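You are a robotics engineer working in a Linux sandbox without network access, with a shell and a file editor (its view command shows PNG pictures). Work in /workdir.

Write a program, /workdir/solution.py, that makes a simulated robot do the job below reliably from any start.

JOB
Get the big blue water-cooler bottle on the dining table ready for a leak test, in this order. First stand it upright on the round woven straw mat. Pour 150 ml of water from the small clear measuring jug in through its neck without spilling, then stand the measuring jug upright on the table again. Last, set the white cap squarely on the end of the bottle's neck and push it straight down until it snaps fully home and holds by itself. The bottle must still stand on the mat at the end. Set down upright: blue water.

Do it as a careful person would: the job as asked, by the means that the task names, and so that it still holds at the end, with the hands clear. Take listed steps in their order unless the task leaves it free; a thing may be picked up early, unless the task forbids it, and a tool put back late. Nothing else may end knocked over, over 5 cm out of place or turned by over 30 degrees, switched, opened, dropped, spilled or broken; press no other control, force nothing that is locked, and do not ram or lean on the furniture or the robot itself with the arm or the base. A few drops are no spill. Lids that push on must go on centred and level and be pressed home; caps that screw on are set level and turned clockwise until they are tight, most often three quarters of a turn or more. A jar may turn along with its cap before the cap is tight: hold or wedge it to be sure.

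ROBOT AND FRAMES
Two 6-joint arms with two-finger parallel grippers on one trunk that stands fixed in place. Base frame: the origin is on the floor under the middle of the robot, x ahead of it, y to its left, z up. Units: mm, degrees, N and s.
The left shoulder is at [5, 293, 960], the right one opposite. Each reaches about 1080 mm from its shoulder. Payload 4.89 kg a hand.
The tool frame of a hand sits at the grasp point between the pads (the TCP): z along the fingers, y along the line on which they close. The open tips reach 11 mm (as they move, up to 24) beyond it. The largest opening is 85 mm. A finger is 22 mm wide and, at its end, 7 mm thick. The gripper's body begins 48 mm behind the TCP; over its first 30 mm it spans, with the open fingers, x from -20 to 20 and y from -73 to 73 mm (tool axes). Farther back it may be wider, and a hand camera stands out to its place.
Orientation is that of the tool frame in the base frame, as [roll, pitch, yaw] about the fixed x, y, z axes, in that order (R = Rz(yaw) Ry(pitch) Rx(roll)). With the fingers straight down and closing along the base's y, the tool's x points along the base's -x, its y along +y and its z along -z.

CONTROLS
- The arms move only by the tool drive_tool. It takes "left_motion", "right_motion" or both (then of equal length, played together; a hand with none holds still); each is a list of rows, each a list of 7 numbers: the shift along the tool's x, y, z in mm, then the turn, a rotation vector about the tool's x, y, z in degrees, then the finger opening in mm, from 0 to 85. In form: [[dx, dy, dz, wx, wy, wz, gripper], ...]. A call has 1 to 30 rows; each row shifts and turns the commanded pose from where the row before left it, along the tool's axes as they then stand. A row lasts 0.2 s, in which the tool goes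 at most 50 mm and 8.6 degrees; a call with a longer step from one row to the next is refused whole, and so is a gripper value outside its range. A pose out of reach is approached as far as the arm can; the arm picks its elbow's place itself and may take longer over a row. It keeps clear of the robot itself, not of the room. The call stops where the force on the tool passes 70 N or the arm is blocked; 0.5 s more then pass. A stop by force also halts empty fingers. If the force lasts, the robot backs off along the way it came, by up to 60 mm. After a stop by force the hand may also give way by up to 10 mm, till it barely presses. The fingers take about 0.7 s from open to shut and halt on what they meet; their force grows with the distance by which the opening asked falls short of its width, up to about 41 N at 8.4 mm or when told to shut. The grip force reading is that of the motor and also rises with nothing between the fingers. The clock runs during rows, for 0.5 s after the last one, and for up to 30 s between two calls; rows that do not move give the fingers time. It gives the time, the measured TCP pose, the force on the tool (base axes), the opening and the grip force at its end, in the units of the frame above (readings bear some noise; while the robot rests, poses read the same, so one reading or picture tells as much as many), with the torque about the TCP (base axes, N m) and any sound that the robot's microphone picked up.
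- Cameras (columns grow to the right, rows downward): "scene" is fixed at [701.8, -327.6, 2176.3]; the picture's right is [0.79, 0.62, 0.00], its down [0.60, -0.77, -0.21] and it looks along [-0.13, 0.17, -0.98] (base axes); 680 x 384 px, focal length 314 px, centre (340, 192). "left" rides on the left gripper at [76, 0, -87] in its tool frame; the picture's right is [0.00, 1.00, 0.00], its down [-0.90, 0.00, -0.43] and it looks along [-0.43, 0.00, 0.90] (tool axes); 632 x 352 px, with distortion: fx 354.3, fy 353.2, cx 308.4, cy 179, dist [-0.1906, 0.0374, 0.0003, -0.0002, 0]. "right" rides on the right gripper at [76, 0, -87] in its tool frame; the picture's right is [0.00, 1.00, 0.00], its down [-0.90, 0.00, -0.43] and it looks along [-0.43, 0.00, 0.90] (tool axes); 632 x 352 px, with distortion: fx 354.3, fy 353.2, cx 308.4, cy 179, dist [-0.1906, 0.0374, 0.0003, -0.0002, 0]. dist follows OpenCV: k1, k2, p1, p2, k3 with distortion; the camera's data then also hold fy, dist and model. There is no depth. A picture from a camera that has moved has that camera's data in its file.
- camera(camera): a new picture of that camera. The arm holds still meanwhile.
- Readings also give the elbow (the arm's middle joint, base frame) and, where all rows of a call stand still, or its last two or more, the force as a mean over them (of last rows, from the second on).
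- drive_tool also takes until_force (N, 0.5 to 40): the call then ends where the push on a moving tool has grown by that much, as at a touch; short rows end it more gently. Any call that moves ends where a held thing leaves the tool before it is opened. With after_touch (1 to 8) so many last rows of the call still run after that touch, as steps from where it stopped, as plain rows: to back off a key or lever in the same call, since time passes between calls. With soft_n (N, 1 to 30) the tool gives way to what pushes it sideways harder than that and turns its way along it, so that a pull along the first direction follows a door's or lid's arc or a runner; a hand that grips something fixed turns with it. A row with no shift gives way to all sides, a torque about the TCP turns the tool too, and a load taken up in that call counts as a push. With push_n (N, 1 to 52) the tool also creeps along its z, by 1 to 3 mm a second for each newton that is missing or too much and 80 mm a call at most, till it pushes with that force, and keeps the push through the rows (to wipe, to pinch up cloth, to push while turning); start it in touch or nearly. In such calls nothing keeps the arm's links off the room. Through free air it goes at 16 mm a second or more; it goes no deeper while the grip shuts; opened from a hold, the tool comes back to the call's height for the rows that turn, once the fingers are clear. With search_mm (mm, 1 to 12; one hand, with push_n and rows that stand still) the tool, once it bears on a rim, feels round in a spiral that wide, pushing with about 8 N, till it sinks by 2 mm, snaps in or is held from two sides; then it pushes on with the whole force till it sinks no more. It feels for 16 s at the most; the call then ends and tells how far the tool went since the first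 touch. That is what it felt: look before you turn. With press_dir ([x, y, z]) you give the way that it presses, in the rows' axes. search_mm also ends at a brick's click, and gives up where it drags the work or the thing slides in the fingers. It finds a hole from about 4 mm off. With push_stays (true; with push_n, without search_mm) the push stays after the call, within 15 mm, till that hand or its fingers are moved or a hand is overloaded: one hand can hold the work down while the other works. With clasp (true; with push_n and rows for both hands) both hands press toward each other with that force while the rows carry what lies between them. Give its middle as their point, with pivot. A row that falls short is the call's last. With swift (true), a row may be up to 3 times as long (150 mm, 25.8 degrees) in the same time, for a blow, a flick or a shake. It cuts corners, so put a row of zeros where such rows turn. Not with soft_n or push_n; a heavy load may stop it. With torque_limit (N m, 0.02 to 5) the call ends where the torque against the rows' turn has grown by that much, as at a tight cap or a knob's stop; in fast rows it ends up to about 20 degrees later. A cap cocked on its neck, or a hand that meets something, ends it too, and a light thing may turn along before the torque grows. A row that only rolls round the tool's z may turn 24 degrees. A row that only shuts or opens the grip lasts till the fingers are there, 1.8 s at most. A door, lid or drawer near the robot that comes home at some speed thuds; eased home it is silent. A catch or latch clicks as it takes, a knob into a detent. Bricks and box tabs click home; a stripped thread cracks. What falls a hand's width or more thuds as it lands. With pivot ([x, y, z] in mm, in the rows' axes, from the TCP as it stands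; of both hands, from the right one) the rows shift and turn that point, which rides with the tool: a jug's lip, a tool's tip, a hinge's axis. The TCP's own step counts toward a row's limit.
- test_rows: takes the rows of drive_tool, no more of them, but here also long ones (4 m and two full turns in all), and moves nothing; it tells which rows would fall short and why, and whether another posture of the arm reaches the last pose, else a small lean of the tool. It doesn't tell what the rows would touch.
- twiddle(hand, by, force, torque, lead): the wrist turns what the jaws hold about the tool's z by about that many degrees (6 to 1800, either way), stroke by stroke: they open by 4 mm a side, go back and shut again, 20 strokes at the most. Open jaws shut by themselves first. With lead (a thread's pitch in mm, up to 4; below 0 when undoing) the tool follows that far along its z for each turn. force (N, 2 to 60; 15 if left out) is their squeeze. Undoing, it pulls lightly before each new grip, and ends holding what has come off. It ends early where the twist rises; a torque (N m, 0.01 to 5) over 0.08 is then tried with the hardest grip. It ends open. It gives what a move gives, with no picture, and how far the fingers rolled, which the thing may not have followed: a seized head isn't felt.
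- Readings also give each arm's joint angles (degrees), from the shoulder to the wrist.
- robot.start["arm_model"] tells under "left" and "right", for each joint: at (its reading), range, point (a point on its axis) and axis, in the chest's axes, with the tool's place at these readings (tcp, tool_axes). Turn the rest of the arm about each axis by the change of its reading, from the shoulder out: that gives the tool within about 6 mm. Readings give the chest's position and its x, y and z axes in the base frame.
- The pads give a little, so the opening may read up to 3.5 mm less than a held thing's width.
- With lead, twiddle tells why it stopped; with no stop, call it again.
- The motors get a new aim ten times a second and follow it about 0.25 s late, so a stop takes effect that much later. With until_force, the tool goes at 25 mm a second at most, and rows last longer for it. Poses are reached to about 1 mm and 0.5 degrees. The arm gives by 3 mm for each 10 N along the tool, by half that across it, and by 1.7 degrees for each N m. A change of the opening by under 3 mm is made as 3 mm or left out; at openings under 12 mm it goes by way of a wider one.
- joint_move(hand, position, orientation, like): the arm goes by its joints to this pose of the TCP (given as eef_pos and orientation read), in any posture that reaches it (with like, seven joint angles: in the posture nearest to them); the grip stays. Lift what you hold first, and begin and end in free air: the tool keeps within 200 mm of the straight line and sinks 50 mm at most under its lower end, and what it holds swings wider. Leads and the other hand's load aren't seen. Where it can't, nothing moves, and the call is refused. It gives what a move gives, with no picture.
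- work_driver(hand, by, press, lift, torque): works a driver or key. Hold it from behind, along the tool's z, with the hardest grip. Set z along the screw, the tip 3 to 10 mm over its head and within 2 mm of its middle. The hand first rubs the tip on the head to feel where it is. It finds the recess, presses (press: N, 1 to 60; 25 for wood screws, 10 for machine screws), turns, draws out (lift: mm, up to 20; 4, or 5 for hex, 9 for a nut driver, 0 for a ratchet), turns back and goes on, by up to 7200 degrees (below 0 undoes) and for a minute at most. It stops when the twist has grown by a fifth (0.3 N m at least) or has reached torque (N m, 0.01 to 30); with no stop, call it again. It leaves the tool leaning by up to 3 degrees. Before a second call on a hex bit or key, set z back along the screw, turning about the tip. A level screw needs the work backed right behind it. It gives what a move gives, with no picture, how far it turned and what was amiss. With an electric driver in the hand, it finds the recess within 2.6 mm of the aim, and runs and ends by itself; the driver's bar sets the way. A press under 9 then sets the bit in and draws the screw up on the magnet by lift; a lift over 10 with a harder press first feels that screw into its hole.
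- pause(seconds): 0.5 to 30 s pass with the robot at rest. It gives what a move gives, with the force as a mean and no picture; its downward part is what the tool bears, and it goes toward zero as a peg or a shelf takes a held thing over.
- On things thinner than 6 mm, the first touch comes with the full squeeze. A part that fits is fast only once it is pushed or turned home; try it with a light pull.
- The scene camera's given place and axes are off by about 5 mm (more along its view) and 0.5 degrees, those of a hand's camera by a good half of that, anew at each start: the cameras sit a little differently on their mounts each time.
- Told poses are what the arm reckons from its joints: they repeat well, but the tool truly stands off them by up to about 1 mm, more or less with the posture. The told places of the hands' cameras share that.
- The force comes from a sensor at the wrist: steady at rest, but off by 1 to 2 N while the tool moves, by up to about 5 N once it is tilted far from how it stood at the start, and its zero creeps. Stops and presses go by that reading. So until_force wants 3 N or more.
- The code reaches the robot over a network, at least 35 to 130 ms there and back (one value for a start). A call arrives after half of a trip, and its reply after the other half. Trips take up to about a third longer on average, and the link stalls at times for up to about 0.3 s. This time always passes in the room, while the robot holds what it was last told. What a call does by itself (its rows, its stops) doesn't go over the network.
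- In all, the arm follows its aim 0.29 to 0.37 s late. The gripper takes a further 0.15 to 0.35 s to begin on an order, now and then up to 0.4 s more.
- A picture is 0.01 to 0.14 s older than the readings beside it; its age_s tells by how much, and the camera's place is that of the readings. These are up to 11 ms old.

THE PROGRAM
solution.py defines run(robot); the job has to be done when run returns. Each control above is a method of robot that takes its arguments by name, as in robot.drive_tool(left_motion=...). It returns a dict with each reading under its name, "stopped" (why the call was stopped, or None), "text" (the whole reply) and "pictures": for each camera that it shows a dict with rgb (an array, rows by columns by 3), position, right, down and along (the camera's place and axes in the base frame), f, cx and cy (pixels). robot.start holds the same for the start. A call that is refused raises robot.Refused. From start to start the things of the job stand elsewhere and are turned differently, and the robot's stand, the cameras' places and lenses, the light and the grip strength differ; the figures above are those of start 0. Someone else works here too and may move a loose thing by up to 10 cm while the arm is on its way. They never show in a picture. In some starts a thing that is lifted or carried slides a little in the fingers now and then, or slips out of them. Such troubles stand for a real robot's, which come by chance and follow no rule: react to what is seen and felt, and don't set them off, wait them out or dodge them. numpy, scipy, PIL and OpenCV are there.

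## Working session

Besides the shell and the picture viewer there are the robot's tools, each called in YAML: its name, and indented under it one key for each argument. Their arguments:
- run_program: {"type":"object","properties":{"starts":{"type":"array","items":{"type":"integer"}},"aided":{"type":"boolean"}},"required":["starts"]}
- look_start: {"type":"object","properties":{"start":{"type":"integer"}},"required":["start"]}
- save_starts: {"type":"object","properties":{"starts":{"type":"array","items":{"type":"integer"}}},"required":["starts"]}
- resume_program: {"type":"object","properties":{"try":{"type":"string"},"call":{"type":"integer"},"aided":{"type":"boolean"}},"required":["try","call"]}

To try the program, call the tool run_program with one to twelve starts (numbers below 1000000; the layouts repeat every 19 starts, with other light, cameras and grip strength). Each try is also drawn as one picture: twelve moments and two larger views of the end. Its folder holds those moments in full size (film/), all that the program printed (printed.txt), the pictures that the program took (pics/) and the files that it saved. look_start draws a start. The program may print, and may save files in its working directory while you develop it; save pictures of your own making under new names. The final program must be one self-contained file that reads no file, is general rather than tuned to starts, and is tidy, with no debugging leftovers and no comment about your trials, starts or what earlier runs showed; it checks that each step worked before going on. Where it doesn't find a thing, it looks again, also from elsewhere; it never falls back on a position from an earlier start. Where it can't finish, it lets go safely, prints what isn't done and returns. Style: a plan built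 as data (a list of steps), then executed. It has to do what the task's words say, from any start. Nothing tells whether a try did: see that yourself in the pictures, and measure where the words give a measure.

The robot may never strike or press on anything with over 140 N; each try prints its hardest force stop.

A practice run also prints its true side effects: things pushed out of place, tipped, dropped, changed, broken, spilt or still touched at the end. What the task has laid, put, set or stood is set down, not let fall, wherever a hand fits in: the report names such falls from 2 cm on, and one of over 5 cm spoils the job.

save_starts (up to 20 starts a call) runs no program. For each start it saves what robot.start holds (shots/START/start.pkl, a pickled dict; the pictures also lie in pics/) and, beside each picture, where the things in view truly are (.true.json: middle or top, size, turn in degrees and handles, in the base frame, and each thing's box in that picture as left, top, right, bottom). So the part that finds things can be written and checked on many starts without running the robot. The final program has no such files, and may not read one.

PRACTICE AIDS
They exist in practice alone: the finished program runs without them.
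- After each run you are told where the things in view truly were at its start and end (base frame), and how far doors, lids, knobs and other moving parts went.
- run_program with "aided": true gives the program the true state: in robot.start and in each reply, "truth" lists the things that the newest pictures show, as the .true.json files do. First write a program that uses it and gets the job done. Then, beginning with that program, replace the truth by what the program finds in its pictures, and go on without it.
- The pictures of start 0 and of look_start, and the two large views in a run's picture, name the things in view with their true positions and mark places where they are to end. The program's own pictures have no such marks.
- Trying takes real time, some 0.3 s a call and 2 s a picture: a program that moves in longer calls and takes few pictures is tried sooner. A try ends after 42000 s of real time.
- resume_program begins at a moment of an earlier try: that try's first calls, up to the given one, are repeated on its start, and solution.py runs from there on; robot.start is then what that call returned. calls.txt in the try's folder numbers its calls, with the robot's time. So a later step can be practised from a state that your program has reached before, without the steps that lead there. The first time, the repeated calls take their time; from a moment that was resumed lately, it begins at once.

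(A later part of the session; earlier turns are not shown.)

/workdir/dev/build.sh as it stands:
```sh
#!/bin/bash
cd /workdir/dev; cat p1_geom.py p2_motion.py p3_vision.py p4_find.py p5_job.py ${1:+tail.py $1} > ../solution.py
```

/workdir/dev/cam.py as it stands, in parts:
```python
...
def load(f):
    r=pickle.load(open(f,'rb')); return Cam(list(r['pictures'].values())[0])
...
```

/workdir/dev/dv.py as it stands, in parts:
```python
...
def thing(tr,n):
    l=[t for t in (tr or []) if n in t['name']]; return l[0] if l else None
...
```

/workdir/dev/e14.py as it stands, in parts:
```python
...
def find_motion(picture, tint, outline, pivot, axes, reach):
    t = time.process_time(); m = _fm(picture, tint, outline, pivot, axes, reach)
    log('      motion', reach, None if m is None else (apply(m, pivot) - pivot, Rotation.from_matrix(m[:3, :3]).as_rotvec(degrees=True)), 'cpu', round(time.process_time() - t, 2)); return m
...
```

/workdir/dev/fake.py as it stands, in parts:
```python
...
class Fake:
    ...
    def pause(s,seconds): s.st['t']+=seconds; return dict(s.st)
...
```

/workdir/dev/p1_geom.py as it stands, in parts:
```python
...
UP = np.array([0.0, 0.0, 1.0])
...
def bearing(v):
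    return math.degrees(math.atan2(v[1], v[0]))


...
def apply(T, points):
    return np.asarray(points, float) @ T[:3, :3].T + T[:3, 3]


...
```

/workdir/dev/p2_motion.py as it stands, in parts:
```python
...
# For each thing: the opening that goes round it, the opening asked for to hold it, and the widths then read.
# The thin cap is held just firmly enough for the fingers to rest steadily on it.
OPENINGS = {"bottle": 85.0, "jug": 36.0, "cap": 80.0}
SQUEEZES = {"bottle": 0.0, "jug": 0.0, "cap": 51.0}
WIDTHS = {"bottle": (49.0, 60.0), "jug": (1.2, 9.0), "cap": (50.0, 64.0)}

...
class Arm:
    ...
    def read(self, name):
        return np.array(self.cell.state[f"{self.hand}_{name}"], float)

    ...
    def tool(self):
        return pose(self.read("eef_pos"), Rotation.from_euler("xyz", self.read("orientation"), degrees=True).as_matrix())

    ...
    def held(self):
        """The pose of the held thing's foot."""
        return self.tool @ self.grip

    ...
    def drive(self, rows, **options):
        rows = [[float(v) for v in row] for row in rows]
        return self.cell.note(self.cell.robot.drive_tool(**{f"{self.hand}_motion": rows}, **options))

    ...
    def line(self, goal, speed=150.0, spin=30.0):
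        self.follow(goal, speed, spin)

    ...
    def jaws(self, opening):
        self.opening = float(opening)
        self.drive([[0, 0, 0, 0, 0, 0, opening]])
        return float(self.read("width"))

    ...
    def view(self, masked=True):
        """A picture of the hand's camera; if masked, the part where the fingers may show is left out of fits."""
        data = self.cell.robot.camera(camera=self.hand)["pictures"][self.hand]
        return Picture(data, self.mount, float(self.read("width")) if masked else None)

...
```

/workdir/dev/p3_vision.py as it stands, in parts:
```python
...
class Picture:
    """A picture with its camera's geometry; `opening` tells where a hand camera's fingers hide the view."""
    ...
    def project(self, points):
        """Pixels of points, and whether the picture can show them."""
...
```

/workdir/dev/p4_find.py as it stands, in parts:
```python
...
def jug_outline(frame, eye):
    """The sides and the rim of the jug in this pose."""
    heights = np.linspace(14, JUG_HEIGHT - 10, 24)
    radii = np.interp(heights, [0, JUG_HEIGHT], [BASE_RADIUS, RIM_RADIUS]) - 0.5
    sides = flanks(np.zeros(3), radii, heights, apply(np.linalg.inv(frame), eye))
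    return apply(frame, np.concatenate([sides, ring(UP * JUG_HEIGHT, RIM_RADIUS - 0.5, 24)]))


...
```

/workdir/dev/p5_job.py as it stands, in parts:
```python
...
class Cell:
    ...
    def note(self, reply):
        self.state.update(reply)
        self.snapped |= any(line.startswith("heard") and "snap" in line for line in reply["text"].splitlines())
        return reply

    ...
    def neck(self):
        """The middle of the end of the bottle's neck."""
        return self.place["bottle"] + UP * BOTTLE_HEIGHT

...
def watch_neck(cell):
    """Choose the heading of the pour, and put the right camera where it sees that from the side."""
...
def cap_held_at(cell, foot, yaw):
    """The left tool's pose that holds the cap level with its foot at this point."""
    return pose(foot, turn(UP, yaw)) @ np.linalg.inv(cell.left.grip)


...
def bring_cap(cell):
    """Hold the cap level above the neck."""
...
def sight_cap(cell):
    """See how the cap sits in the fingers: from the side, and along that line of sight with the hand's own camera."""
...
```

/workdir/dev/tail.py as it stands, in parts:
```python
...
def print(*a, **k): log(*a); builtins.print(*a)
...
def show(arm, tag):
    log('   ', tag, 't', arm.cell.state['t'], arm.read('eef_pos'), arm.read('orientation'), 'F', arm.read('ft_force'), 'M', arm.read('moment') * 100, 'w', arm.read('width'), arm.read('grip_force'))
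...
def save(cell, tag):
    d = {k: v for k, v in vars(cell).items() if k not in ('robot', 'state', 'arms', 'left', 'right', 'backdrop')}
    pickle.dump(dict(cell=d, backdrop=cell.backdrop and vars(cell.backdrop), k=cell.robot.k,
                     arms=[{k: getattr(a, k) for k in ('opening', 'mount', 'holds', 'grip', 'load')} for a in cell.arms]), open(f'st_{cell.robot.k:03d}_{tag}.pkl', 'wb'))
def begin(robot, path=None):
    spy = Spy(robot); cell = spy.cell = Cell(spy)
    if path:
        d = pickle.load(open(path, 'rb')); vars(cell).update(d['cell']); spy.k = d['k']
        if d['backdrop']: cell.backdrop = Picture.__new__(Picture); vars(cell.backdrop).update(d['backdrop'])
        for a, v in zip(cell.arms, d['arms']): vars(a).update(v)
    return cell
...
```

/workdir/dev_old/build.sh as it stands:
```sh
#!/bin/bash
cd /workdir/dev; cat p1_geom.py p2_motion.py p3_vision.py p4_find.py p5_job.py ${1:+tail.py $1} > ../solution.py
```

View /workdir/runs/028_start116/film.png

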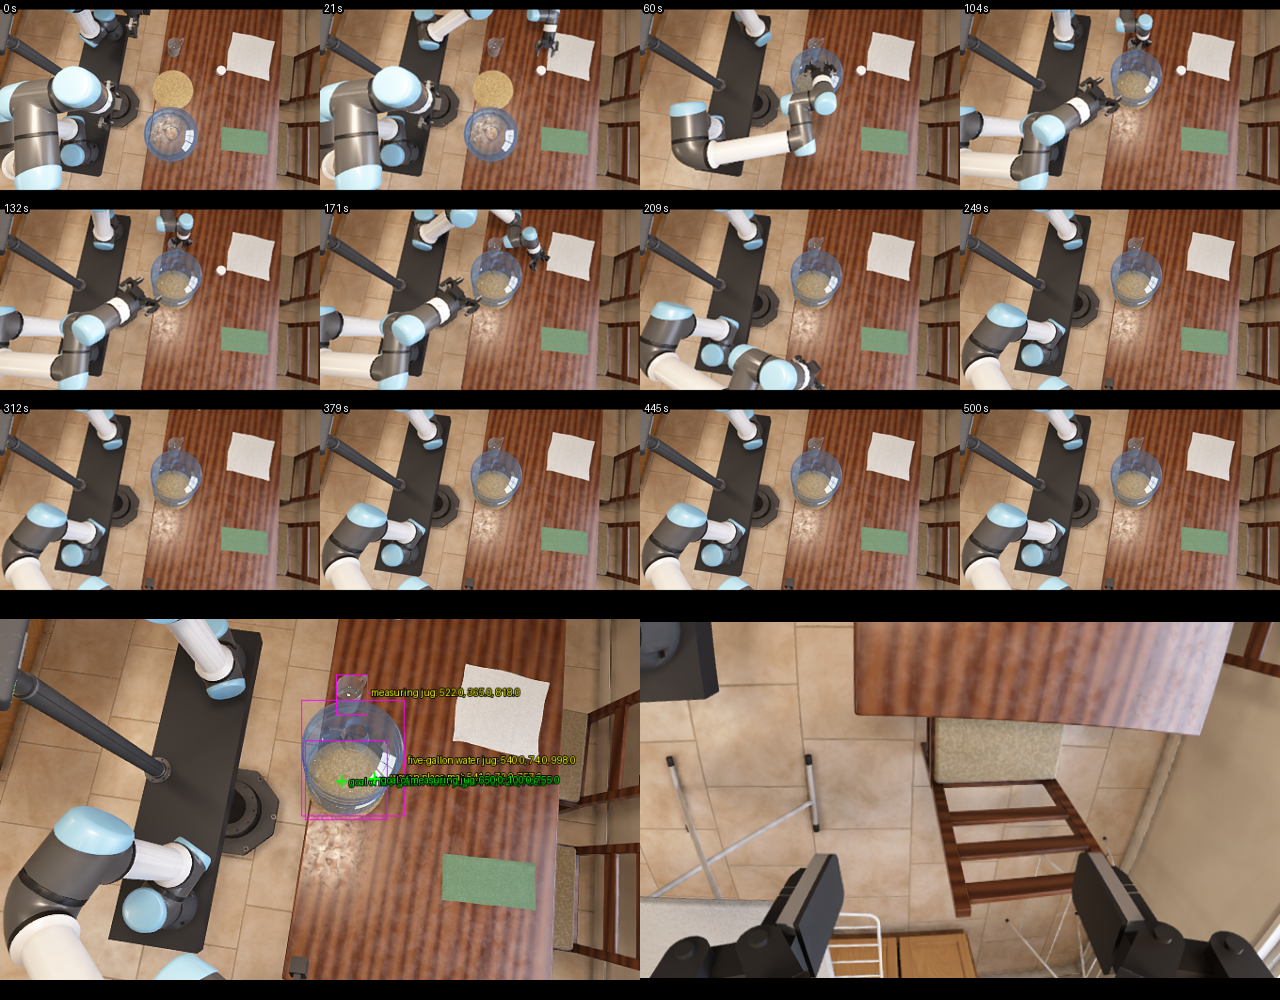

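```bash
cd /workdir/runs/028_start116; grep -n -B6 -A3 thud log.txt | cut -c1-220; sed -n 56,76p calls.txt | tr '\n' ';'; ls *.pkl | tr '\n' ' ' | cut -c1-1500
```

```text
16-       129.0 ["stopped in row 8 (left hand): the force on the tool changed by as much as was asked; the commanded pose now lies on the row's line, as far along as the tool got"]
17-       130.1 ["stopped in row 3 (left hand): the force on the tool changed by as much as was asked; the commanded pose now lies on the row's line, as far along as the tool got"]
18-put_jug call 53 t 133.7 wall 812 {'bottle': [-1.0, 2.6], 'mat': [-1.0, 1.6], 'jug': [-99.4, 324.5]}
19-About 152 ml have been poured.
20-check_amount call 57 t 143.6 wall 832 {'bottle': [-1.0, 2.6], 'mat': [-1.0, 1.6], 'cap': [-1.7, 1.7], 'jug': [-2.2, 0.8]}
21-take_cap call 62 t 157.6 wall 865 {'bottle': [-1.0, 2.6], 'mat': [-1.0, 1.6], 'jug': [-2.2, 0.8]}
22:       159.8 ['heard: thud', 'stopped in row 8 (left hand): the held thing left the tool; the commanded pose is now the measured one']
23-Could not bring the cap to the neck: the left arm was stopped: stopped in row 8 (left hand): the held thing left the tool; the commanded pose is now the measured one.
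24-Could not take the cap: the cap cannot be seen.
25-Could not take the cap: the cap cannot be seen.
56 143.6 s drive_tool;57 143.7 s camera;58 149.0 s drive_tool;59 149.1 s camera;60 152.9 s drive_tool;61 155.1 s drive_tool;62 157.6 s drive_tool;63 159.8 s drive_tool;64 161.3 s pause;65 162.8 s drive_tool;66 164.9 s drive_tool;67 168.2 s drive_tool;68 168.2 s camera;69 171.3 s drive_tool;70 171.4 s camera;71 176.6 s drive_tool;72 176.7 s camera;73 182.2 s drive_tool;74 182.3 s camera;75 186.9 s drive_tool;76 186.9 s camera;st_001_find_things.pkl st_008_true_camera.pkl st_012_make_room.pkl st_026_place_bottle.pkl st_031_gauge_neck.pkl st_033_watch_neck.pkl st_037_gauge_water.pkl st_042_take_jug.pkl st_046_bring_jug.pkl st_046_pour.pkl st_053_put_jug.pkl st_057_check_amount.pkl st_062_take_cap.pkl v01_scene_find_things.pkl v02_left_true_camera.pkl v03_left_true_camera.pkl v04_left_true_camera.pkl v05_left_make_room.pkl v06_left_make_room.pkl v07_left_place_bottle.pkl v08_right_place_bottle.pkl v09_left_place_bottle.pkl v10_left_place_bottle.pkl v11_left_place_bottle.pkl v12_left_gauge_neck.pkl v13_left_gauge_neck.pkl v14_right_watch_neck.pkl v15_left_gauge_water.pkl v16_left_gauge_water.pkl v17_left_take_jug.pkl v18_right_bring_jug.pkl v19_right_bring_jug.pkl v20_left_check_amount.pkl v21_left_check_amount.pkl v22_left_take_cap.pkl v23_left_take_cap.pkl v24_left_take_cap.pkl v25_scene_take_cap.pkl v26_scene_take_cap.pkl v27_left_take_cap.pkl v28_right_take_cap.pkl v29_left_take_cap.pkl v30_left_take_cap.pkl v31_left_take_cap.pkl v32_scene_take_cap.pkl v33_scene_take_cap.pkl v34_left_take_cap.pkl v35_right_take_cap.pkl v36_left_take_cap.pkl v37_left_take_cap.pkl v38_left_take_cap.pkl v39_scene_take_cap.pkl v40_scene_take_cap.pkl v41_left_take_cap.pkl v42_right_take_cap.pkl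 v43_left_take_cap.pkl v44_left_take_cap.pkl v45_left_take_cap.pkl v46_scene_take_cap.pkl v47_scene_take_cap.pkl v48_left_take_cap.pkl v49_right_take_cap.pkl v50_left_take_cap.pkl v51_left_take_cap.pkl v52_left_take_cap.pkl v53_s
```

```bash
cd /workdir/dev; python - <<'EOF'
import pickle, glob
for f in sorted(glob.glob('../runs/028_start116/v2[2-9]*.pkl') + glob.glob('../runs/028_start116/v3[0-1]*.pkl')):
    d = pickle.load(open(f,'rb')); t=[t for t in d['truth'] if ' cap' in t['name']]
    print(f.split('/')[-1], d['state']['t'], d['state']['left_eef_pos'], d['state']['left_width'], t and (t[0]['centre'], t[0]['tilt']))
EOF
cat > e18.py <<'EOF'
def run(robot):
    cell = begin(robot, '/workdir/runs/028_start116/st_062_take_cap.pkl'); arm = cell.left
    def cap():
        arm.view(); t = thing(cell.robot.truth, ' cap'); return t and (t['centre'], t['tilt'])
    show(arm, 'start'); print('w', arm.read('width'), arm.read('grip_force'), arm.read('eef_pos'), cap())
    for i in range(6):
        r = cell.note(cell.robot.pause(seconds=0.5)); print('pause', r['t'], arm.read('width'), arm.read('grip_force'))
    print(cap())
    up = arm.tool[:3, :3].T @ UP
    for i in range(8):
        r = arm.drive([[*(up * 15), 0, 0, 0, arm.opening]] * 2); print('up', r['t'], arm.read('eef_pos'), arm.read('width'), arm.read('grip_force'), r['stopped'], cap())
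EOF
./build.sh e18.py
```

```text
v22_left_take_cap.pkl 149.0 [825.6, 291.9, 824.0] 80.0 ([850.0, 250.0, 771.0], 0)
v23_left_take_cap.pkl 168.2 [825.2, 291.8, 825.1] 80.8 []
v24_left_take_cap.pkl 171.3 [818.2, 269.0, 834.5] 80.8 []
v25_scene_take_cap.pkl 176.6 [517.9, 488.5, 1356.8] 80.8 []
v26_scene_take_cap.pkl 182.2 [517.9, 488.9, 1356.6] 80.8 []
v27_left_take_cap.pkl 186.9 [583.6, 399.6, 1348.8] 80.8 []
v28_right_take_cap.pkl 202.5 [518.6, 486.2, 1358.0] 80.8 []
v29_left_take_cap.pkl 224.0 [583.0, 101.1, 1347.8] 80.8 []
v30_left_take_cap.pkl 239.2 [845.7, 295.4, 824.7] 80.8 []
v31_left_take_cap.pkl 241.8 [860.0, 296.9, 824.7] 80.8 []
```

resume_program:
  try: "028_start116"
  call: 62
  aided: true

```text
start 116: the program ran to its end; ended at 173 s after 24 calls; force stops 0; side effects: water jug/cap is still touched; picture: runs/029_start116/film.png
truly, at the start (base frame, mm): five-gallon water jug middle [555.0, -233.0, 994.0], turned 92.0 degrees; woven place mat middle [541.0, 72.0, 757.0], turned -36.0 degrees; measuring jug middle [522.0, 363.0, 818.0], turned 49.0 degrees; dining table top [650.0, 100.0, 755.0], turned 90.0 degrees
truly, at the end (base frame, mm): five-gallon water jug middle [540.0, 74.0, 998.0], turned 93.0 degrees; woven place mat middle [541.0, 72.0, 757.0], turned -36.0 degrees; measuring jug middle [522.0, 365.0, 818.0], turned 52.0 degrees; dining table top [650.0, 100.0, 755.0], turned 90.0 degrees; water jug cap middle [851.0, 249.0, 1101.0], turned 93.0 degrees; white napkin middle [1048.0, 400.0, 756.0], its own corners [[1191.0, 230.0, 757.0], [1216.0, 532.0, 756.0], [913.0, 562.0, 758.0], [893.0, 264.0, 755.0]], 100% lying open
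w 54.4 12.4 [847.8 252.1 869.6] ([850.0, 247.0, 860.0], 0)
pause 158.7 54.4 12.5
pause 159.8 54.4 12.1
pause 160.8 54.4 12.5
pause 161.9 54.4 12.3
pause 162.9 54.4 12.6
pause 164.0 54.4 12.6
([850.0, 247.0, 860.0], 0)
up 165.1 [848.2 252.1 899.4] 54.4 12.8 None ([850.0, 247.0, 890.0], 0)
up 166.3 [848.5 252.2 929.4] 54.4 12.4 None ([850.0, 248.0, 920.0], 0)
up 167.4 [848.9 252.3 959.9] 54.4 12.5 None ([851.0, 248.0, 951.0], 0)
up 168.5 [848.8 252.7 990.3] 54.4 12.5 None ([851.0, 248.0, 981.0], 0)
up 169.7 [ 848.8  252.4 1020.1] 54.4 12.5 None ([850.0, 249.0, 1010.0], 2)
up 170.8 [ 849.7  252.6 1050.1] 54.4 12.3 None ([851.0, 249.0, 1040.0], 2)
up 172.0 [ 849.5  252.6 1080.4] 54.4 12.0 None ([851.0, 249.0, 1070.0], 2)
up 173.1 [ 849.7  252.5 1111.2] 54.4 12.8 None ([851.0, 249.0, 1101.0], 2)
```

```bash
cd /workdir/dev; cat mpk.py | head -30; python - <<'EOF'
import pickle, glob, numpy as np
from PIL import Image
ims=[]
for n in ('v23_left','v25_scene','v27_left','v29_left'):
    f=glob.glob(f'../runs/028_start116/{n}*.pkl')[0]
    d = pickle.load(open(f,'rb')); p=list(d['pictures'].values())[0]
    im=Image.new('RGB',(680,384)); im.paste(Image.fromarray(np.uint8(p['rgb'])),(0,0)); ims.append(np.array(im))
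Image.fromarray(np.vstack([np.hstack(ims[:2]),np.hstack(ims[2:])])).save('/workdir/pics/lostcap116.png')
EOF
```

```text
import sys,pickle
import numpy as np, cv2
from PIL import Image
out=sys.argv[1]; cols=int(sys.argv[2]); box=eval(sys.argv[3]); S=float(sys.argv[4]); fs=sys.argv[5:]
ims=[]
for f in fs:
    a=list(pickle.load(open(f,'rb'))['pictures'].values())[0]['rgb']
    if box: a=a[box[1]:box[3],box[0]:box[2]]
    a=cv2.resize(a,None,fx=S,fy=S,interpolation=cv2.INTER_CUBIC)
    cv2.putText(a,f[5:-4].replace('start',''),(4,14),0,0.45,(0,255,0),1); ims.append(Image.fromarray(a))
w=max(i.width for i in ims); h=max(i.height for i in ims)
W=Image.new('RGB',(w*cols,h*((len(ims)+cols-1)//cols)))
for k,i in enumerate(ims): W.paste(i,(w*(k%cols),h*(k//cols)))
W.save(out)
```

View /workdir/pics/lostcap116.png

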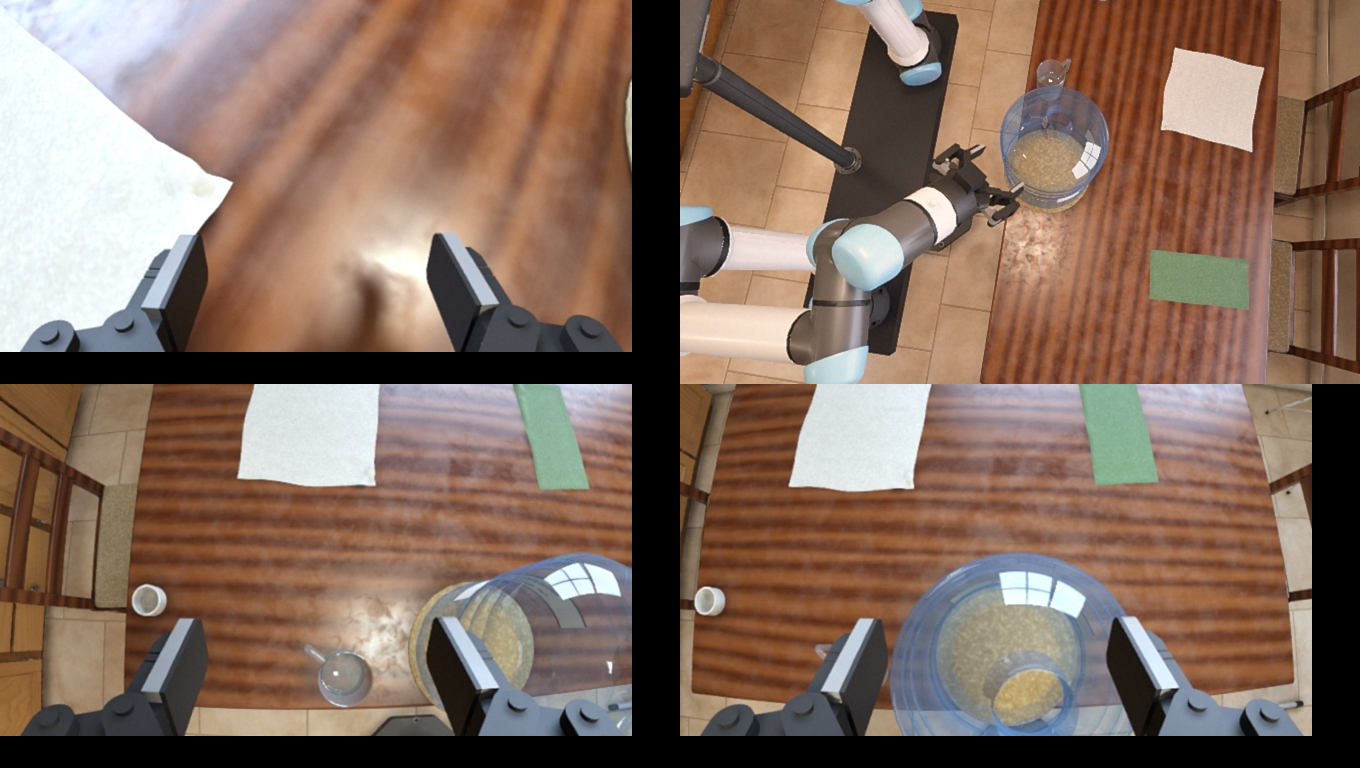

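```bash
cd /workdir/dev; cat > e18.py <<'EOF'
def run(robot):
    cell = begin(robot, '/workdir/runs/028_start116/st_062_take_cap.pkl'); arm = cell.left
    o = float(open('/workdir/dev/par.txt').read())
    def cap():
        arm.view(); t = thing(cell.robot.truth, ' cap'); return t and (t['centre'], t['tilt'])
    if o != 51: arm.jaws(o)
    print('squeeze', o, 'w', arm.read('width'), arm.read('grip_force'), arm.read('eef_pos'), cap())
    try: bring_cap(cell)
    except Trouble as e: print(e)
    print('w', arm.read('width'), arm.read('grip_force'), arm.read('eef_pos'), arm.held[:3, 3] + 16 * UP, cap())
EOF
echo 51 > par.txt; ./build.sh e18.py
```

```text
(no output)
```

resume_program:
  try: "028_start116"
  call: 62
  aided: true

```text
start 116: the program ran to its end; ended at 162 s after 3 calls; force stops 0; side effects: water jug/cap is still touched; picture: runs/030_start116/film.png
truly, at the start (base frame, mm): five-gallon water jug middle [555.0, -233.0, 994.0], turned 92.0 degrees; woven place mat middle [541.0, 72.0, 757.0], turned -36.0 degrees; measuring jug middle [522.0, 363.0, 818.0], turned 49.0 degrees; dining table top [650.0, 100.0, 755.0], turned 90.0 degrees
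truly, at the end (base frame, mm): five-gallon water jug middle [540.0, 74.0, 998.0], turned 93.0 degrees; woven place mat middle [541.0, 72.0, 757.0], turned -36.0 degrees; measuring jug middle [522.0, 365.0, 818.0], turned 52.0 degrees; dining table top [650.0, 100.0, 755.0], turned 90.0 degrees; water jug cap middle [542.0, 72.0, 1293.0], turned 77.0 degrees
squeeze 51.0 w 54.4 12.4 [847.8 252.1 869.6] ([850.0, 247.0, 860.0], 0)
w 54.4 12.0 [ 541.2   76.2 1302.5] [ 541.2   76.2 1294.2] ([542.0, 72.0, 1293.0], 0)
```

```bash
echo 45 > /workdir/dev/par.txt
```

```text
(no output)
```

resume_program:
  try: "028_start116"
  call: 62
  aided: true

```text
start 116: the program ran to its end; ended at 164 s after 4 calls; force stops 0; side effects: water jug/cap is still touched; picture: runs/031_start116/film.png
truly, at the start (base frame, mm): five-gallon water jug middle [555.0, -233.0, 994.0], turned 92.0 degrees; woven place mat middle [541.0, 72.0, 757.0], turned -36.0 degrees; measuring jug middle [522.0, 363.0, 818.0], turned 49.0 degrees; dining table top [650.0, 100.0, 755.0], turned 90.0 degrees
truly, at the end (base frame, mm): five-gallon water jug middle [540.0, 74.0, 998.0], turned 93.0 degrees; woven place mat middle [541.0, 72.0, 757.0], turned -36.0 degrees; measuring jug middle [522.0, 365.0, 818.0], turned 52.0 degrees; dining table top [650.0, 100.0, 755.0], turned 90.0 degrees; water jug cap middle [542.0, 71.0, 1292.0], turned 77.0 degrees
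squeeze 45.0 w 52.5 26.7 [847.9 252.1 869.7] ([850.0, 247.0, 860.0], 1)
w 52.5 26.7 [ 541.1   76.5 1302. ] [ 541.    76.5 1293.7] ([542.0, 71.0, 1292.0], 1)
```

```bash
echo 55 > /workdir/dev/par.txt
```

```text
(no output)
```

resume_program:
  try: "028_start116"
  call: 62
  aided: true

```text
start 116: the program ran to its end; ended at 166 s after 5 calls; force stops 0; side effects: none; picture: runs/032_start116/film.png
truly, at the start (base frame, mm): five-gallon water jug middle [555.0, -233.0, 994.0], turned 92.0 degrees; woven place mat middle [541.0, 72.0, 757.0], turned -36.0 degrees; measuring jug middle [522.0, 363.0, 818.0], turned 49.0 degrees; dining table top [650.0, 100.0, 755.0], turned 90.0 degrees
truly, at the end (base frame, mm): five-gallon water jug middle [540.0, 74.0, 998.0], turned 93.0 degrees; woven place mat middle [541.0, 72.0, 757.0], turned -36.0 degrees; measuring jug middle [522.0, 365.0, 818.0], turned 52.0 degrees; dining table top [650.0, 100.0, 755.0], turned 90.0 degrees
squeeze 55.0 w 55.2 0.0 [848.1 252.1 869.7] ([845.0, 240.0, 771.0], 0)
the cap is not between the fingers
w 55.2 0.1 [ 540.6   76.7 1302. ] [ 540.5   76.7 1293.7] None
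```

```bash
cd /workdir/dev; cat > e18.py <<'EOF'
def run(robot):
    cell = begin(robot, '/workdir/runs/028_start116/st_062_take_cap.pkl'); arm = cell.left
    o = float(open('/workdir/dev/par.txt').read())
    def cap():
        arm.view(); t = thing(cell.robot.truth, ' cap'); return t and (t['centre'], t['tilt'])
    arm.opening = o
    try: bring_cap(cell)
    except Trouble as e: print(e)
    print(o, 't', cell.state['t'], 'w', arm.read('width'), arm.read('grip_force'), arm.read('eef_pos'), arm.held[:3, 3] + 16 * UP, cap())
EOF
echo 51 > par.txt; ./build.sh e18.py
```

```text
(no output)
```

resume_program:
  try: "028_start116"
  call: 62
  aided: true

```text
start 116: the program ran to its end; ended at 162 s after 2 calls; force stops 0; side effects: water jug/cap is still touched; picture: runs/033_start116/film.png
truly, at the start (base frame, mm): five-gallon water jug middle [555.0, -233.0, 994.0], turned 92.0 degrees; woven place mat middle [541.0, 72.0, 757.0], turned -36.0 degrees; measuring jug middle [522.0, 363.0, 818.0], turned 49.0 degrees; dining table top [650.0, 100.0, 755.0], turned 90.0 degrees
truly, at the end (base frame, mm): five-gallon water jug middle [540.0, 74.0, 998.0], turned 93.0 degrees; woven place mat middle [541.0, 72.0, 757.0], turned -36.0 degrees; measuring jug middle [522.0, 365.0, 818.0], turned 52.0 degrees; dining table top [650.0, 100.0, 755.0], turned 90.0 degrees; water jug cap middle [541.0, 73.0, 1290.0], turned 78.0 degrees
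51.0 t 162.1 w 54.4 12.3 [ 541.2   76.  1302.1] [ 541.1   76.  1293.8] ([541.0, 73.0, 1290.0], 3)
```

```bash
echo 45 > /workdir/dev/par.txt
```

```text
(no output)
```

resume_program:
  try: "028_start116"
  call: 62
  aided: true

```text
start 116: the program ran to its end; ended at 162 s after 2 calls; force stops 0; side effects: water jug/cap is still touched; picture: runs/034_start116/film.png
truly, at the start (base frame, mm): five-gallon water jug middle [555.0, -233.0, 994.0], turned 92.0 degrees; woven place mat middle [541.0, 72.0, 757.0], turned -36.0 degrees; measuring jug middle [522.0, 363.0, 818.0], turned 49.0 degrees; dining table top [650.0, 100.0, 755.0], turned 90.0 degrees
truly, at the end (base frame, mm): five-gallon water jug middle [540.0, 74.0, 998.0], turned 93.0 degrees; woven place mat middle [541.0, 72.0, 757.0], turned -36.0 degrees; measuring jug middle [522.0, 365.0, 818.0], turned 52.0 degrees; dining table top [650.0, 100.0, 755.0], turned 90.0 degrees; water jug cap middle [542.0, 71.0, 1292.0], turned 77.0 degrees
45.0 t 162.1 w 52.5 27.0 [ 541.1   76.  1301.8] [ 541.    76.  1293.5] ([542.0, 71.0, 1292.0], 1)
```

```bash
cd /workdir/dev; cat > e18.py <<'EOF'
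def run(robot):
    cell = begin(robot, '/workdir/runs/028_start116/st_062_take_cap.pkl'); arm = cell.left
    o = float(open('/workdir/dev/par.txt').read())
    def cap():
        arm.view(); t = thing(cell.robot.truth, ' cap'); return t and (t['centre'], t['tilt'])
    arm.opening = o
    bring_cap(cell); sight_cap(cell)
    print(o, 'w', arm.read('width'), arm.read('grip_force'), arm.held[:3, 3] + 16 * UP, cap(), cell.neck)
    arm.line(cap_held_at(cell, cell.neck + UP * 5, bearing(arm.held[:3, 0])), 80)
    for i in range(22):
        down = arm.tool[:3, :3].T @ -UP
        r = arm.drive([[*(down * 1.0), 0, 0, 0, o]] * 2)
        print('  z', round(arm.held[2, 3] - cell.neck[2], 1), 'F', arm.read('ft_force'), 'w', arm.read('width'), arm.read('grip_force'), r['stopped'] or '')
        if arm.read('ft_force')[2] > 25 or arm.held[2, 3] - cell.neck[2] < -14: break
    print(cap())
EOF
echo 45 > par.txt; ./build.sh e18.py
```

```text
(no output)
```

resume_program:
  try: "028_start116"
  call: 62
  aided: true

```text
start 116: the program ran to its end; ended at 176 s after 16 calls; force stops 0; side effects: water jug/cap is still touched; picture: runs/035_start116/film.png
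truly, at the start (base frame, mm): five-gallon water jug middle [555.0, -233.0, 994.0], turned 92.0 degrees; woven place mat middle [541.0, 72.0, 757.0], turned -36.0 degrees; measuring jug middle [522.0, 363.0, 818.0], turned 49.0 degrees; dining table top [650.0, 100.0, 755.0], turned 90.0 degrees
truly, at the end (base frame, mm): five-gallon water jug middle [540.0, 74.0, 998.0], turned 93.0 degrees; woven place mat middle [541.0, 72.0, 757.0], turned -36.0 degrees; measuring jug middle [522.0, 365.0, 818.0], turned 52.0 degrees; dining table top [650.0, 100.0, 755.0], turned 90.0 degrees; water jug cap middle [541.0, 77.0, 1253.0], turned 77.0 degrees
45.0 w 52.5 27.0 [ 538.9   72.4 1290.7] ([542.0, 71.0, 1292.0], 1) [ 539.    76.6 1237. ]
  z 3.7 F [-1.3  0.4  0.3] w 52.5 26.2 
  z 1.8 F [-1.1  0.1  0.6] w 52.5 27.2 
  z -0.3 F [-1.1  0.4  0.8] w 59.6 36.4 
  z -2.0 F [-1.   0.5  2.4] w 60.9 35.8 
  z -2.1 F [-0.5 -0.2  6.2] w 60.9 36.4 
  z -2.1 F [ 0.3 -0.4 11. ] w 60.9 35.7 
  z -2.1 F [ 1.1 -0.8 16.3] w 60.9 35.4 
  z -2.4 F [-0.2 -1.3 20. ] w 60.9 35.9 
  z -2.4 F [-0.2 -0.9 24.8] w 60.9 35.8 
  z -2.8 F [-0.5  2.  26.4] w 60.9 35.5 
([541.0, 77.0, 1253.0], 1)
```

```bash
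echo 51 > /workdir/dev/par.txt
```

```text
(no output)
```

resume_program:
  try: "028_start116"
  call: 62
  aided: true

```text
start 116: the program ran to its end; ended at 176 s after 16 calls; force stops 0; side effects: water jug/cap is still touched; picture: runs/036_start116/film.png
truly, at the start (base frame, mm): five-gallon water jug middle [555.0, -233.0, 994.0], turned 92.0 degrees; woven place mat middle [541.0, 72.0, 757.0], turned -36.0 degrees; measuring jug middle [522.0, 363.0, 818.0], turned 49.0 degrees; dining table top [650.0, 100.0, 755.0], turned 90.0 degrees
truly, at the end (base frame, mm): five-gallon water jug middle [540.0, 75.0, 998.0], turned 93.0 degrees; woven place mat middle [541.0, 72.0, 757.0], turned -37.0 degrees; measuring jug middle [522.0, 365.0, 818.0], turned 52.0 degrees; dining table top [650.0, 100.0, 755.0], turned 90.0 degrees; water jug cap middle [541.0, 76.0, 1241.0], turned 77.0 degrees
51.0 w 54.4 12.7 [ 539.6   72.7 1292.4] ([542.0, 72.0, 1293.0], 1) [ 539.    76.6 1237. ]
  z 2.5 F [-0.9  0.1  0.8] w 54.4 12.0 
  z 0.9 F [-0.9  0.2  0.8] w 57.5 18.6 
  z -1.2 F [-1.1  0.4  0.8] w 60.9 35.1 
  z -1.9 F [ 0.  -0.3  4. ] w 60.9 35.1 
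  z -1.9 F [ 0.5 -0.7  7.8] w 60.9 34.9 
  z -1.9 F [ 0.9 -1.2 13.5] w 60.9 35.5 
  z -2.4 F [ 1.5 -0.3 16.9] w 60.9 34.8 
  z -2.6 F [ 1.6 -0.6 19.6] w 60.9 34.7 
  z -4.2 F [-1.6  3.2 19.6] w 60.9 35.1 
  z -15.0 F [-3.  -0.4  2.1] w 60.9 34.9 
([541.0, 76.0, 1241.0], 5)
```

```bash
cd /workdir/runs; for d in 024_* 028_*; do echo "$d $(grep -c 'first touch' $d/log.txt) $(grep -E '^    cap' $d/log.txt | tail -1 | cut -c1-100) $(grep -E 'motion \((9, 14, 12|5, 10, 0.5)' $d/log.txt | sed 's/array//g; s/motion//; s/cpu.*//' | tr -s ' ' | tr '\n' ' ' | cut -c1-170)"; done
```

```text
024_start114 0     cap ([605.0, 104.0, 1224.0], 0, [1208.0, 1240.0]) neck [ 606.1  103.1 1237. ]  (9, 14, 12) (([ 0.8, -0.5, 0.2]), ([-0.5, -0. , -0. ]))   (5, 10, 0.5) (([-1.2, 0.1, -0. ]), ([ 0., 0., -0.]))  
024_start115 1     cap ([542.0, 128.0, 1224.0], 0, [1208.0, 1240.0]) neck [ 542.4  128.9 1237. ]  (9, 14, 12) (([ 1.7, -1. , 1. ]), ([0.4, 0.2, 0. ]))   (5, 10, 0.5) (([-1.4, 1.3, 0. ]), ([0., 0., 0.]))  
024_start117 0     cap ([638.0, 235.0, 1224.0], 0, [1208.0, 1240.0]) neck [ 638.6  235.5 1237. ]  (9, 14, 12) (([ 2.6, -0.8, -0.1]), ([1.4, 0.4, 0. ]))   (5, 10, 0.5) (([-0.9, -0.4, -0. ]), ([0., 0., 0.]))  
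024_start118 1     cap ([574.0, 202.0, 1224.0], 0, [1208.0, 1240.0]) neck [ 572.6  203.  1237. ]  (9, 14, 12) (([ 0.4, -0.2, 0.7]), ([ 2.2, 0.6, -0. ]))   (5, 10, 0.5) (([-1. , -1.3, -0. ]), ([0., 0., 0.]))  
024_start119 0     cap ([558.0, 184.0, 1224.0], 0, [1208.0, 1240.0]) neck [ 558.1  185.7 1237. ]  (9, 14, 12) (([ 1.1, -0.5, -0.3]), ([-0.2, -0.1, 0. ]))   (5, 10, 0.5) (([-0.1, 0.1, -0. ]), ([0., 0., 0.]))  
024_start120 1     cap ([765.0, 43.0, 1224.0], 0, [1208.0, 1240.0]) neck [ 763.6   41.4 1237. ]  (9, 14, 12) (([-0.7, 0.4, -0.8]), ([ 0.2, 0.1, -0. ]))   (5, 10, 0.5) (([-1. , -1.3, 0. ]), ([0., 0., 0.]))  
024_start122 1     cap ([566.0, 165.0, 1224.0], 0, [1208.0, 1240.0]) neck [ 566.5  163.9 1237. ]  (9, 14, 12) (([ 0.7, -0.3, 0.4]), ([0.4, 0.2, 0. ]))   (5, 10, 0.5) (([-0.4, 0.1, 0. ]), ([0., 0., 0.]))  
024_start127 0  
024_start128 0     cap ([555.0, 142.0, 1224.0], 0, [1208.0, 1240.0]) neck [ 554.4  142.  1237. ]  (9, 14, 12) (([ 0.7, -0.4, 0.4]), ([0.2, 0.1, 0. ]))   (5, 10, 0.5) (([-1.8, -0.8, -0. ]), ([ 0., 0., -0.]))  
024_start130 1     cap ([587.0, 259.0, 1224.0], 0, [1208.0, 1240.0]) neck [ 588.9  259.4 1237. ]  (9, 14, 12) (([ 0.5, -0.1, -0.6]), ([-0.5, -0.4, 0. ]))   (5, 10, 0.5) (([-0. , 0.6, -0. ]), ([0., 0., 0.]))  
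024_start131 1     cap ([541.0, 191.0, 1224.0], 0, [1208.0, 1240.0]) neck [ 542.4  189.9 1237. ]  (9, 14, 12) (([ 2.1, -1. , 0.6]), ([ 1.1, -0. , 0. ]))   (5, 10, 0.5) (([-1.2, 0.3, 0. ]), ([ 0., 0., -0.]))  
024_start132 1     cap ([600.0, 282.0, 1224.0], 0, [1208.0, 1240.0]) neck [ 598.8  281.5 1237. ]  (9, 14, 12) (([ 0.4, -0.1, -0.2]), ([0.9, 0.2, 0. ]))   (5, 10, 0.5) (([-2.1, -1.2, -0. ]), ([0., 0., 0.]))  
028_start114 1     cap ([604.0, 105.0, 1224.0], 0, [1208.0, 1240.0]) neck [ 605.2  104.6 1237. ]  (9, 14, 12) (([ 1.9, -1.1, -1. ]), ([-0.4, 0. , -0. ]))   (5, 10, 0.5) (([-1.8, 0.3, -0. ]), ([0., 0., 0.]))  
028_start116 0  
028_start120 1     cap ([767.0, 43.0, 1224.0], 0, [1208.0, 1240.0]) neck [ 765.5   41.7 1237. ]  (9, 14, 12) (([ 0.1, -0.1, -1.8]), ([0.4, 0.1, 0. ]))   (5, 10, 0.5) (([-1.5, -1.8, -0. ]), ([0., 0., 0.]))  
028_start121 1     cap ([556.0, 29.0, 1224.0], 0, [1208.0, 1240.0]) neck [ 555.8   29.5 1237. ]  (9, 14, 12) (([ 0.2, -0.2, -1.7]), ([-1.1, -0.3, -0. ]))   (5, 10, 0.5) (([-2. , -2.3, 0. ]), ([0., 0., 0.]))  
028_start123 1     cap ([563.0, 122.0, 1224.0], 0, [1208.0, 1240.0]) neck [ 562.7  120.8 1237. ]  (9, 14, 12) (([-0.6, 0.4, -0.5]), ([-0.7, -0.2, -0. ]))   (5, 10, 0.5) (([-0.2, 0.1, -0. ]), ([0., 0., 0.]))  
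028_start124 1     cap ([544.0, 52.0, 1224.0], 0, [1208.0, 1240.0]) neck [ 543.5   53.7 1237. ]  (9, 14, 12) (([ 0.7, -0.5, -0.8]), ([-1.2, -0.7, -0. ]))   (5, 10, 0.5) (([-0.2, -0.3, 0. ]), ([0., 0., 0.]))  
028_start125 1     cap ([623.0, 74.0, 1224.0], 0, [1208.0, 1240.0]) neck [ 622.6   72.  1237. ]  (9, 14, 12) (([ 0.5, -0.3, -1. ]), ([-0.3, -0.1, -0. ]))   (5, 10, 0.5) (([-0.9, -1.1, -0. ]), ([0., 0., 0.]))  
028_start126 0     cap ([551.0, 121.0, 1224.0], 0, [1208.0, 1240.0]) neck [ 550.9  121.2 1237. ]  (9, 14, 12) (([ 0.1, -0.1, -0.6]), ([1. , 0.6, 0. ]))   (5, 10, 0.5) (([-0.1, 0.7, 0. ]), ([0., 0., 0.]))  
028_start127 1     cap ([538.0, 144.0, 1224.0], 0, [1208.0, 1240.0]) neck [ 537.   143.5 1237. ]  (9, 14, 12) (([ 0.1, -0.1, -0.5]), ([0.4, 0.3, 0. ]))   (5, 10, 0.5) (([-1.3, -1.6, -0. ]), ([0., 0., 0.]))  
028_start129 1     cap ([580.0, 101.0, 1224.0], 0, [1208.0, 1240.0]) neck [ 579.4  102.6 1237. ]  (9, 14, 12) (([ 0.4, -0.3, -0.1]), ([1.2, 0. , 0. ]))   (5, 10, 0.5) (([-2.3, -0.3, -0. ]), ([0., 0., 0.]))  
028_start138 0     cap ([555.0, 178.0, 1224.0], 0, [1208.0, 1240.0]) neck [ 554.4  177.1 1237. ]  (9, 14, 12) (([ 0.6, -0.3, 0.1]), ([2.3, 0. , 0. ]))   (5, 10, 0.5) (([-1.4, -0.1, -0. ]), ([ 0., 0., -0.]))  
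028_start33 1     cap ([550.0, 152.0, 1224.0], 0, [1208.0, 1240.0]) neck [ 548.1  152.9 1237. ]  (9, 14, 12) (([ 1.2, -0.3, 0.8]), ([1.9, 1.1, 0. ]))   (5, 10, 0.5) (([-2.1, -0.6, 0. ]), ([ 0., 0., -0.]))  
```

```bash
cd /workdir/dev; python - <<'EOF'
s = open('p2_motion.py').read()
s = s.replace('''# The thin cap is held just firmly enough for the fingers to rest steadily on it.
''', '''# The thin cap gives in the grip; it is squeezed until it is stiff enough to hold steady.
''')
s = s.replace('"cap": 51.0}', '"cap": 45.0}').replace('"cap": (50.0, 64.0)}', '"cap": (48.0, 64.0)}')
open('p2_motion.py', 'w').write(s)
EOF
./build.sh e14.py; grep -n -B8 -A3 "Could not" ../runs/028_start33/log.txt | cut -c1-200; grep -E "volume|About" ../runs/028_start138/log.txt; ls ../runs/028_start33/*bring_jug*; python mpk.py /workdir/pics/j33.png 2 None 1 ../runs/028_start33/v*bring_jug.pkl
```

```text
6-       100.5 ["stopped in row 12 (right hand): the force on the tool changed by as much as was asked; the commanded pose now lies on the row's line, as far along as the tool got"]
7-place_bottle call 38 t 104.2 wall 240 {'bottle': [1.3, -5.5], 'mat': [-1.3, 0.4], 'cap': [-2.6, 2.9], 'jug': [-1.3, 1.3]}
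8-gauge_neck call 43 t 118.1 wall 265 {'bottle': [-1.9, 0.9], 'mat': [-1.3, 0.4], 'jug': [-1.3, 1.3]}
9-watch_neck call 45 t 123.8 wall 273 {'bottle': [-1.9, 0.9], 'mat': [-1.3, 0.4], 'jug': [-1.3, 1.3]}
10-gauge_water call 49 t 134.2 wall 287 {'bottle': [-1.9, 0.9], 'mat': [-1.3, 0.4], 'cap': [-2.6, 2.9], 'jug': [-1.2, 1.3]}
11-    volume 218.1 top view 217.4
12-take_jug call 54 t 148.1 wall 316 {'bottle': [-1.9, 0.9], 'mat': [-1.3, 0.4], 'cap': [-2.6, 2.9]}
13-      motion (6, 17, 4) None cpu 0.1
14:Could not bring the jug to the neck: the jug is not seen over the neck.
15-       170.9 ["stopped in row 11 (left hand): the force on the tool changed by as much as was asked; the commanded pose now lies on the row's line, as far along as the tool got"]
16-watch_neck call 66 t 176.7 wall 873 {'bottle': [-1.9, 0.9], 'mat': [-1.3, 0.4], 'cap': [-2.6, 2.9], 'jug': [1.2, 3.8]}
17-gauge_water call 70 t 186.3 wall 892 {'bottle': [-1.9, 0.9], 'mat': [-1.3, 0.4], 'cap': [-2.6, 2.9], 'jug': [-1.4, 0.9]}
    volume 204.7 top view 207.6
    volume 203.9 top view 209.2
    volume 197.6 top view 198.0
About 144 ml have been poured.
../runs/028_start33/st_079_bring_jug.pkl
../runs/028_start33/v20_right_bring_jug.pkl
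../runs/028_start33/v21_right_bring_jug.pkl
../runs/028_start33/v26_right_bring_jug.pkl
../runs/028_start33/v27_right_bring_jug.pkl
```

View /workdir/pics/j33.png

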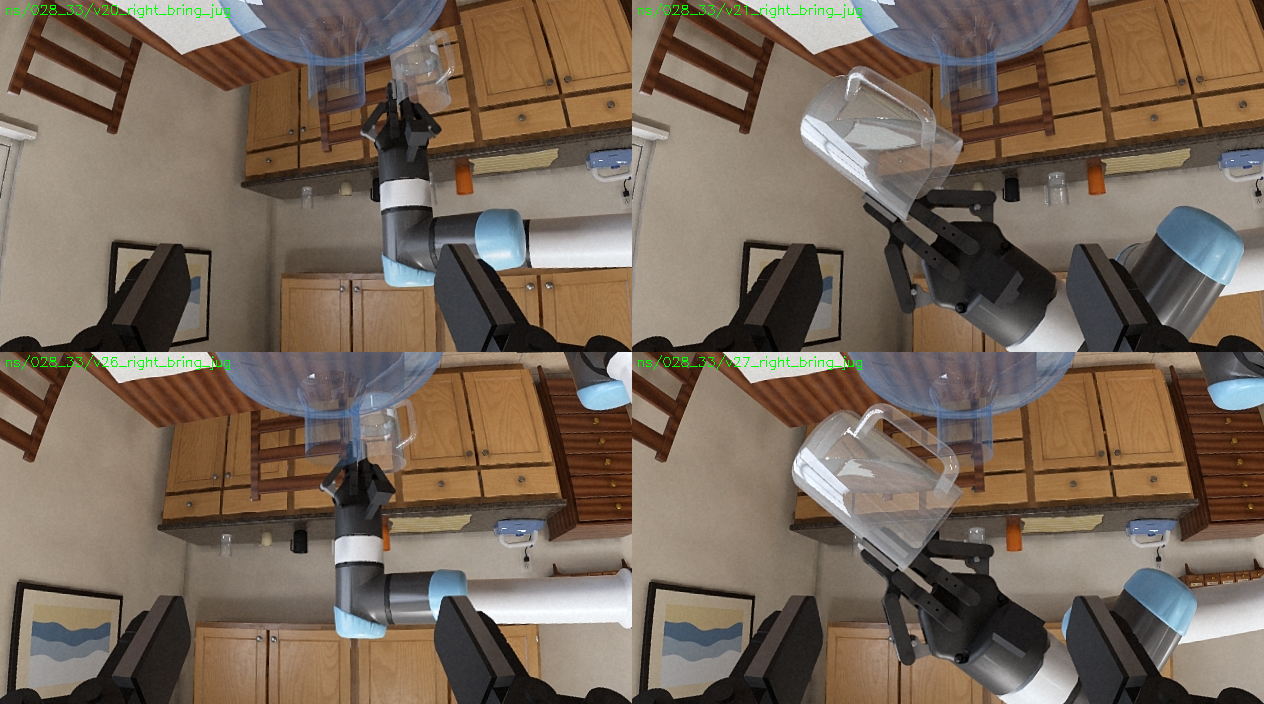

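```bash
cd /workdir/dev; cat > /tmp/ov.py <<'EOF'
import pickle, numpy as np, cv2
exec(''.join(open(f'/workdir/dev/{p}.py').read() for p in ('p1_geom','p2_motion','p3_vision','p4_find','p5_job')))
np.set_printoptions(precision=1, suppress=True)
out=[]
for n,b in (('v21','v16'),('v27','v22')):
    import glob
    d=pickle.load(open(glob.glob(f'/workdir/runs/028_start33/{n}*')[0],'rb'))
    bs=[f for f in sorted(glob.glob('/workdir/runs/028_start33/v*watch_neck.pkl')) if f.split('/')[-1]<n][-1]
    bd=pickle.load(open(bs,'rb'))
    p=Picture(d['pictures']['right'], d['cell']['mount'][1], 85.); back=Picture(bd['pictures']['right'])
    jug=d['cell']['tool'][0]@d['cell']['grip'][0]
    t=[t for t in d['truth'] if 'measuring' in t['name']][0]
    print(n, bs[-30:], 'jug axis mid', apply(jug,[0,0,62.5]), 'tilt', np.degrees(np.arccos(jug[2,2])), 'true', t['centre'], t['tilt'], t['yaw'])
    im=np.uint8(p.rgb).copy()
    p.rgb -= back.rgb*np.median((p.rgb+5)/(back.rgb+5))
    im2=np.uint8(np.clip(p.rgb+128,0,255)).copy()
    o=jug_outline(jug,p.eye); uv,sh=p.project(o[:,0])
    ims=[cv2.resize(i[30:250,140:400],None,fx=2.4,fy=2.4,interpolation=cv2.INTER_CUBIC) for i in (im,im2)]
    for i in ims:
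        for q,s in zip(uv,sh): cv2.circle(i,tuple(int(v) for v in (q+0.5-[140,30])*2.4),1,(0,255,0) if s else (255,0,0),-1)
    out.append(np.hstack(ims))
    print(find_motion(p,None,o,d['cell']['tool'][0][:3,3],jug[:3,[0,2,1]].T,(6,17,4)))
cv2.imwrite('/workdir/pics/j33b.png',np.vstack(out)[...,::-1])
EOF
python /tmp/ov.py
```

```text
v21 art33/v16_right_watch_neck.pkl jug axis mid [ 621.8  114.7 1277.7] tilt 52.9016710463065 true [611.0, 97.0, 1274.0] 55 -129.0
None
v27 art33/v22_right_watch_neck.pkl jug axis mid [ 620.9  114.1 1277.5] tilt 53.10443495772169 true [610.0, 97.0, 1273.0] 55 -129.0
[[  1.    0.   -0.   20.4]
 [  0.    1.    0.  -11.2]
 [  0.   -0.    1.   -7.5]
 [  0.    0.    0.    1. ]]
```

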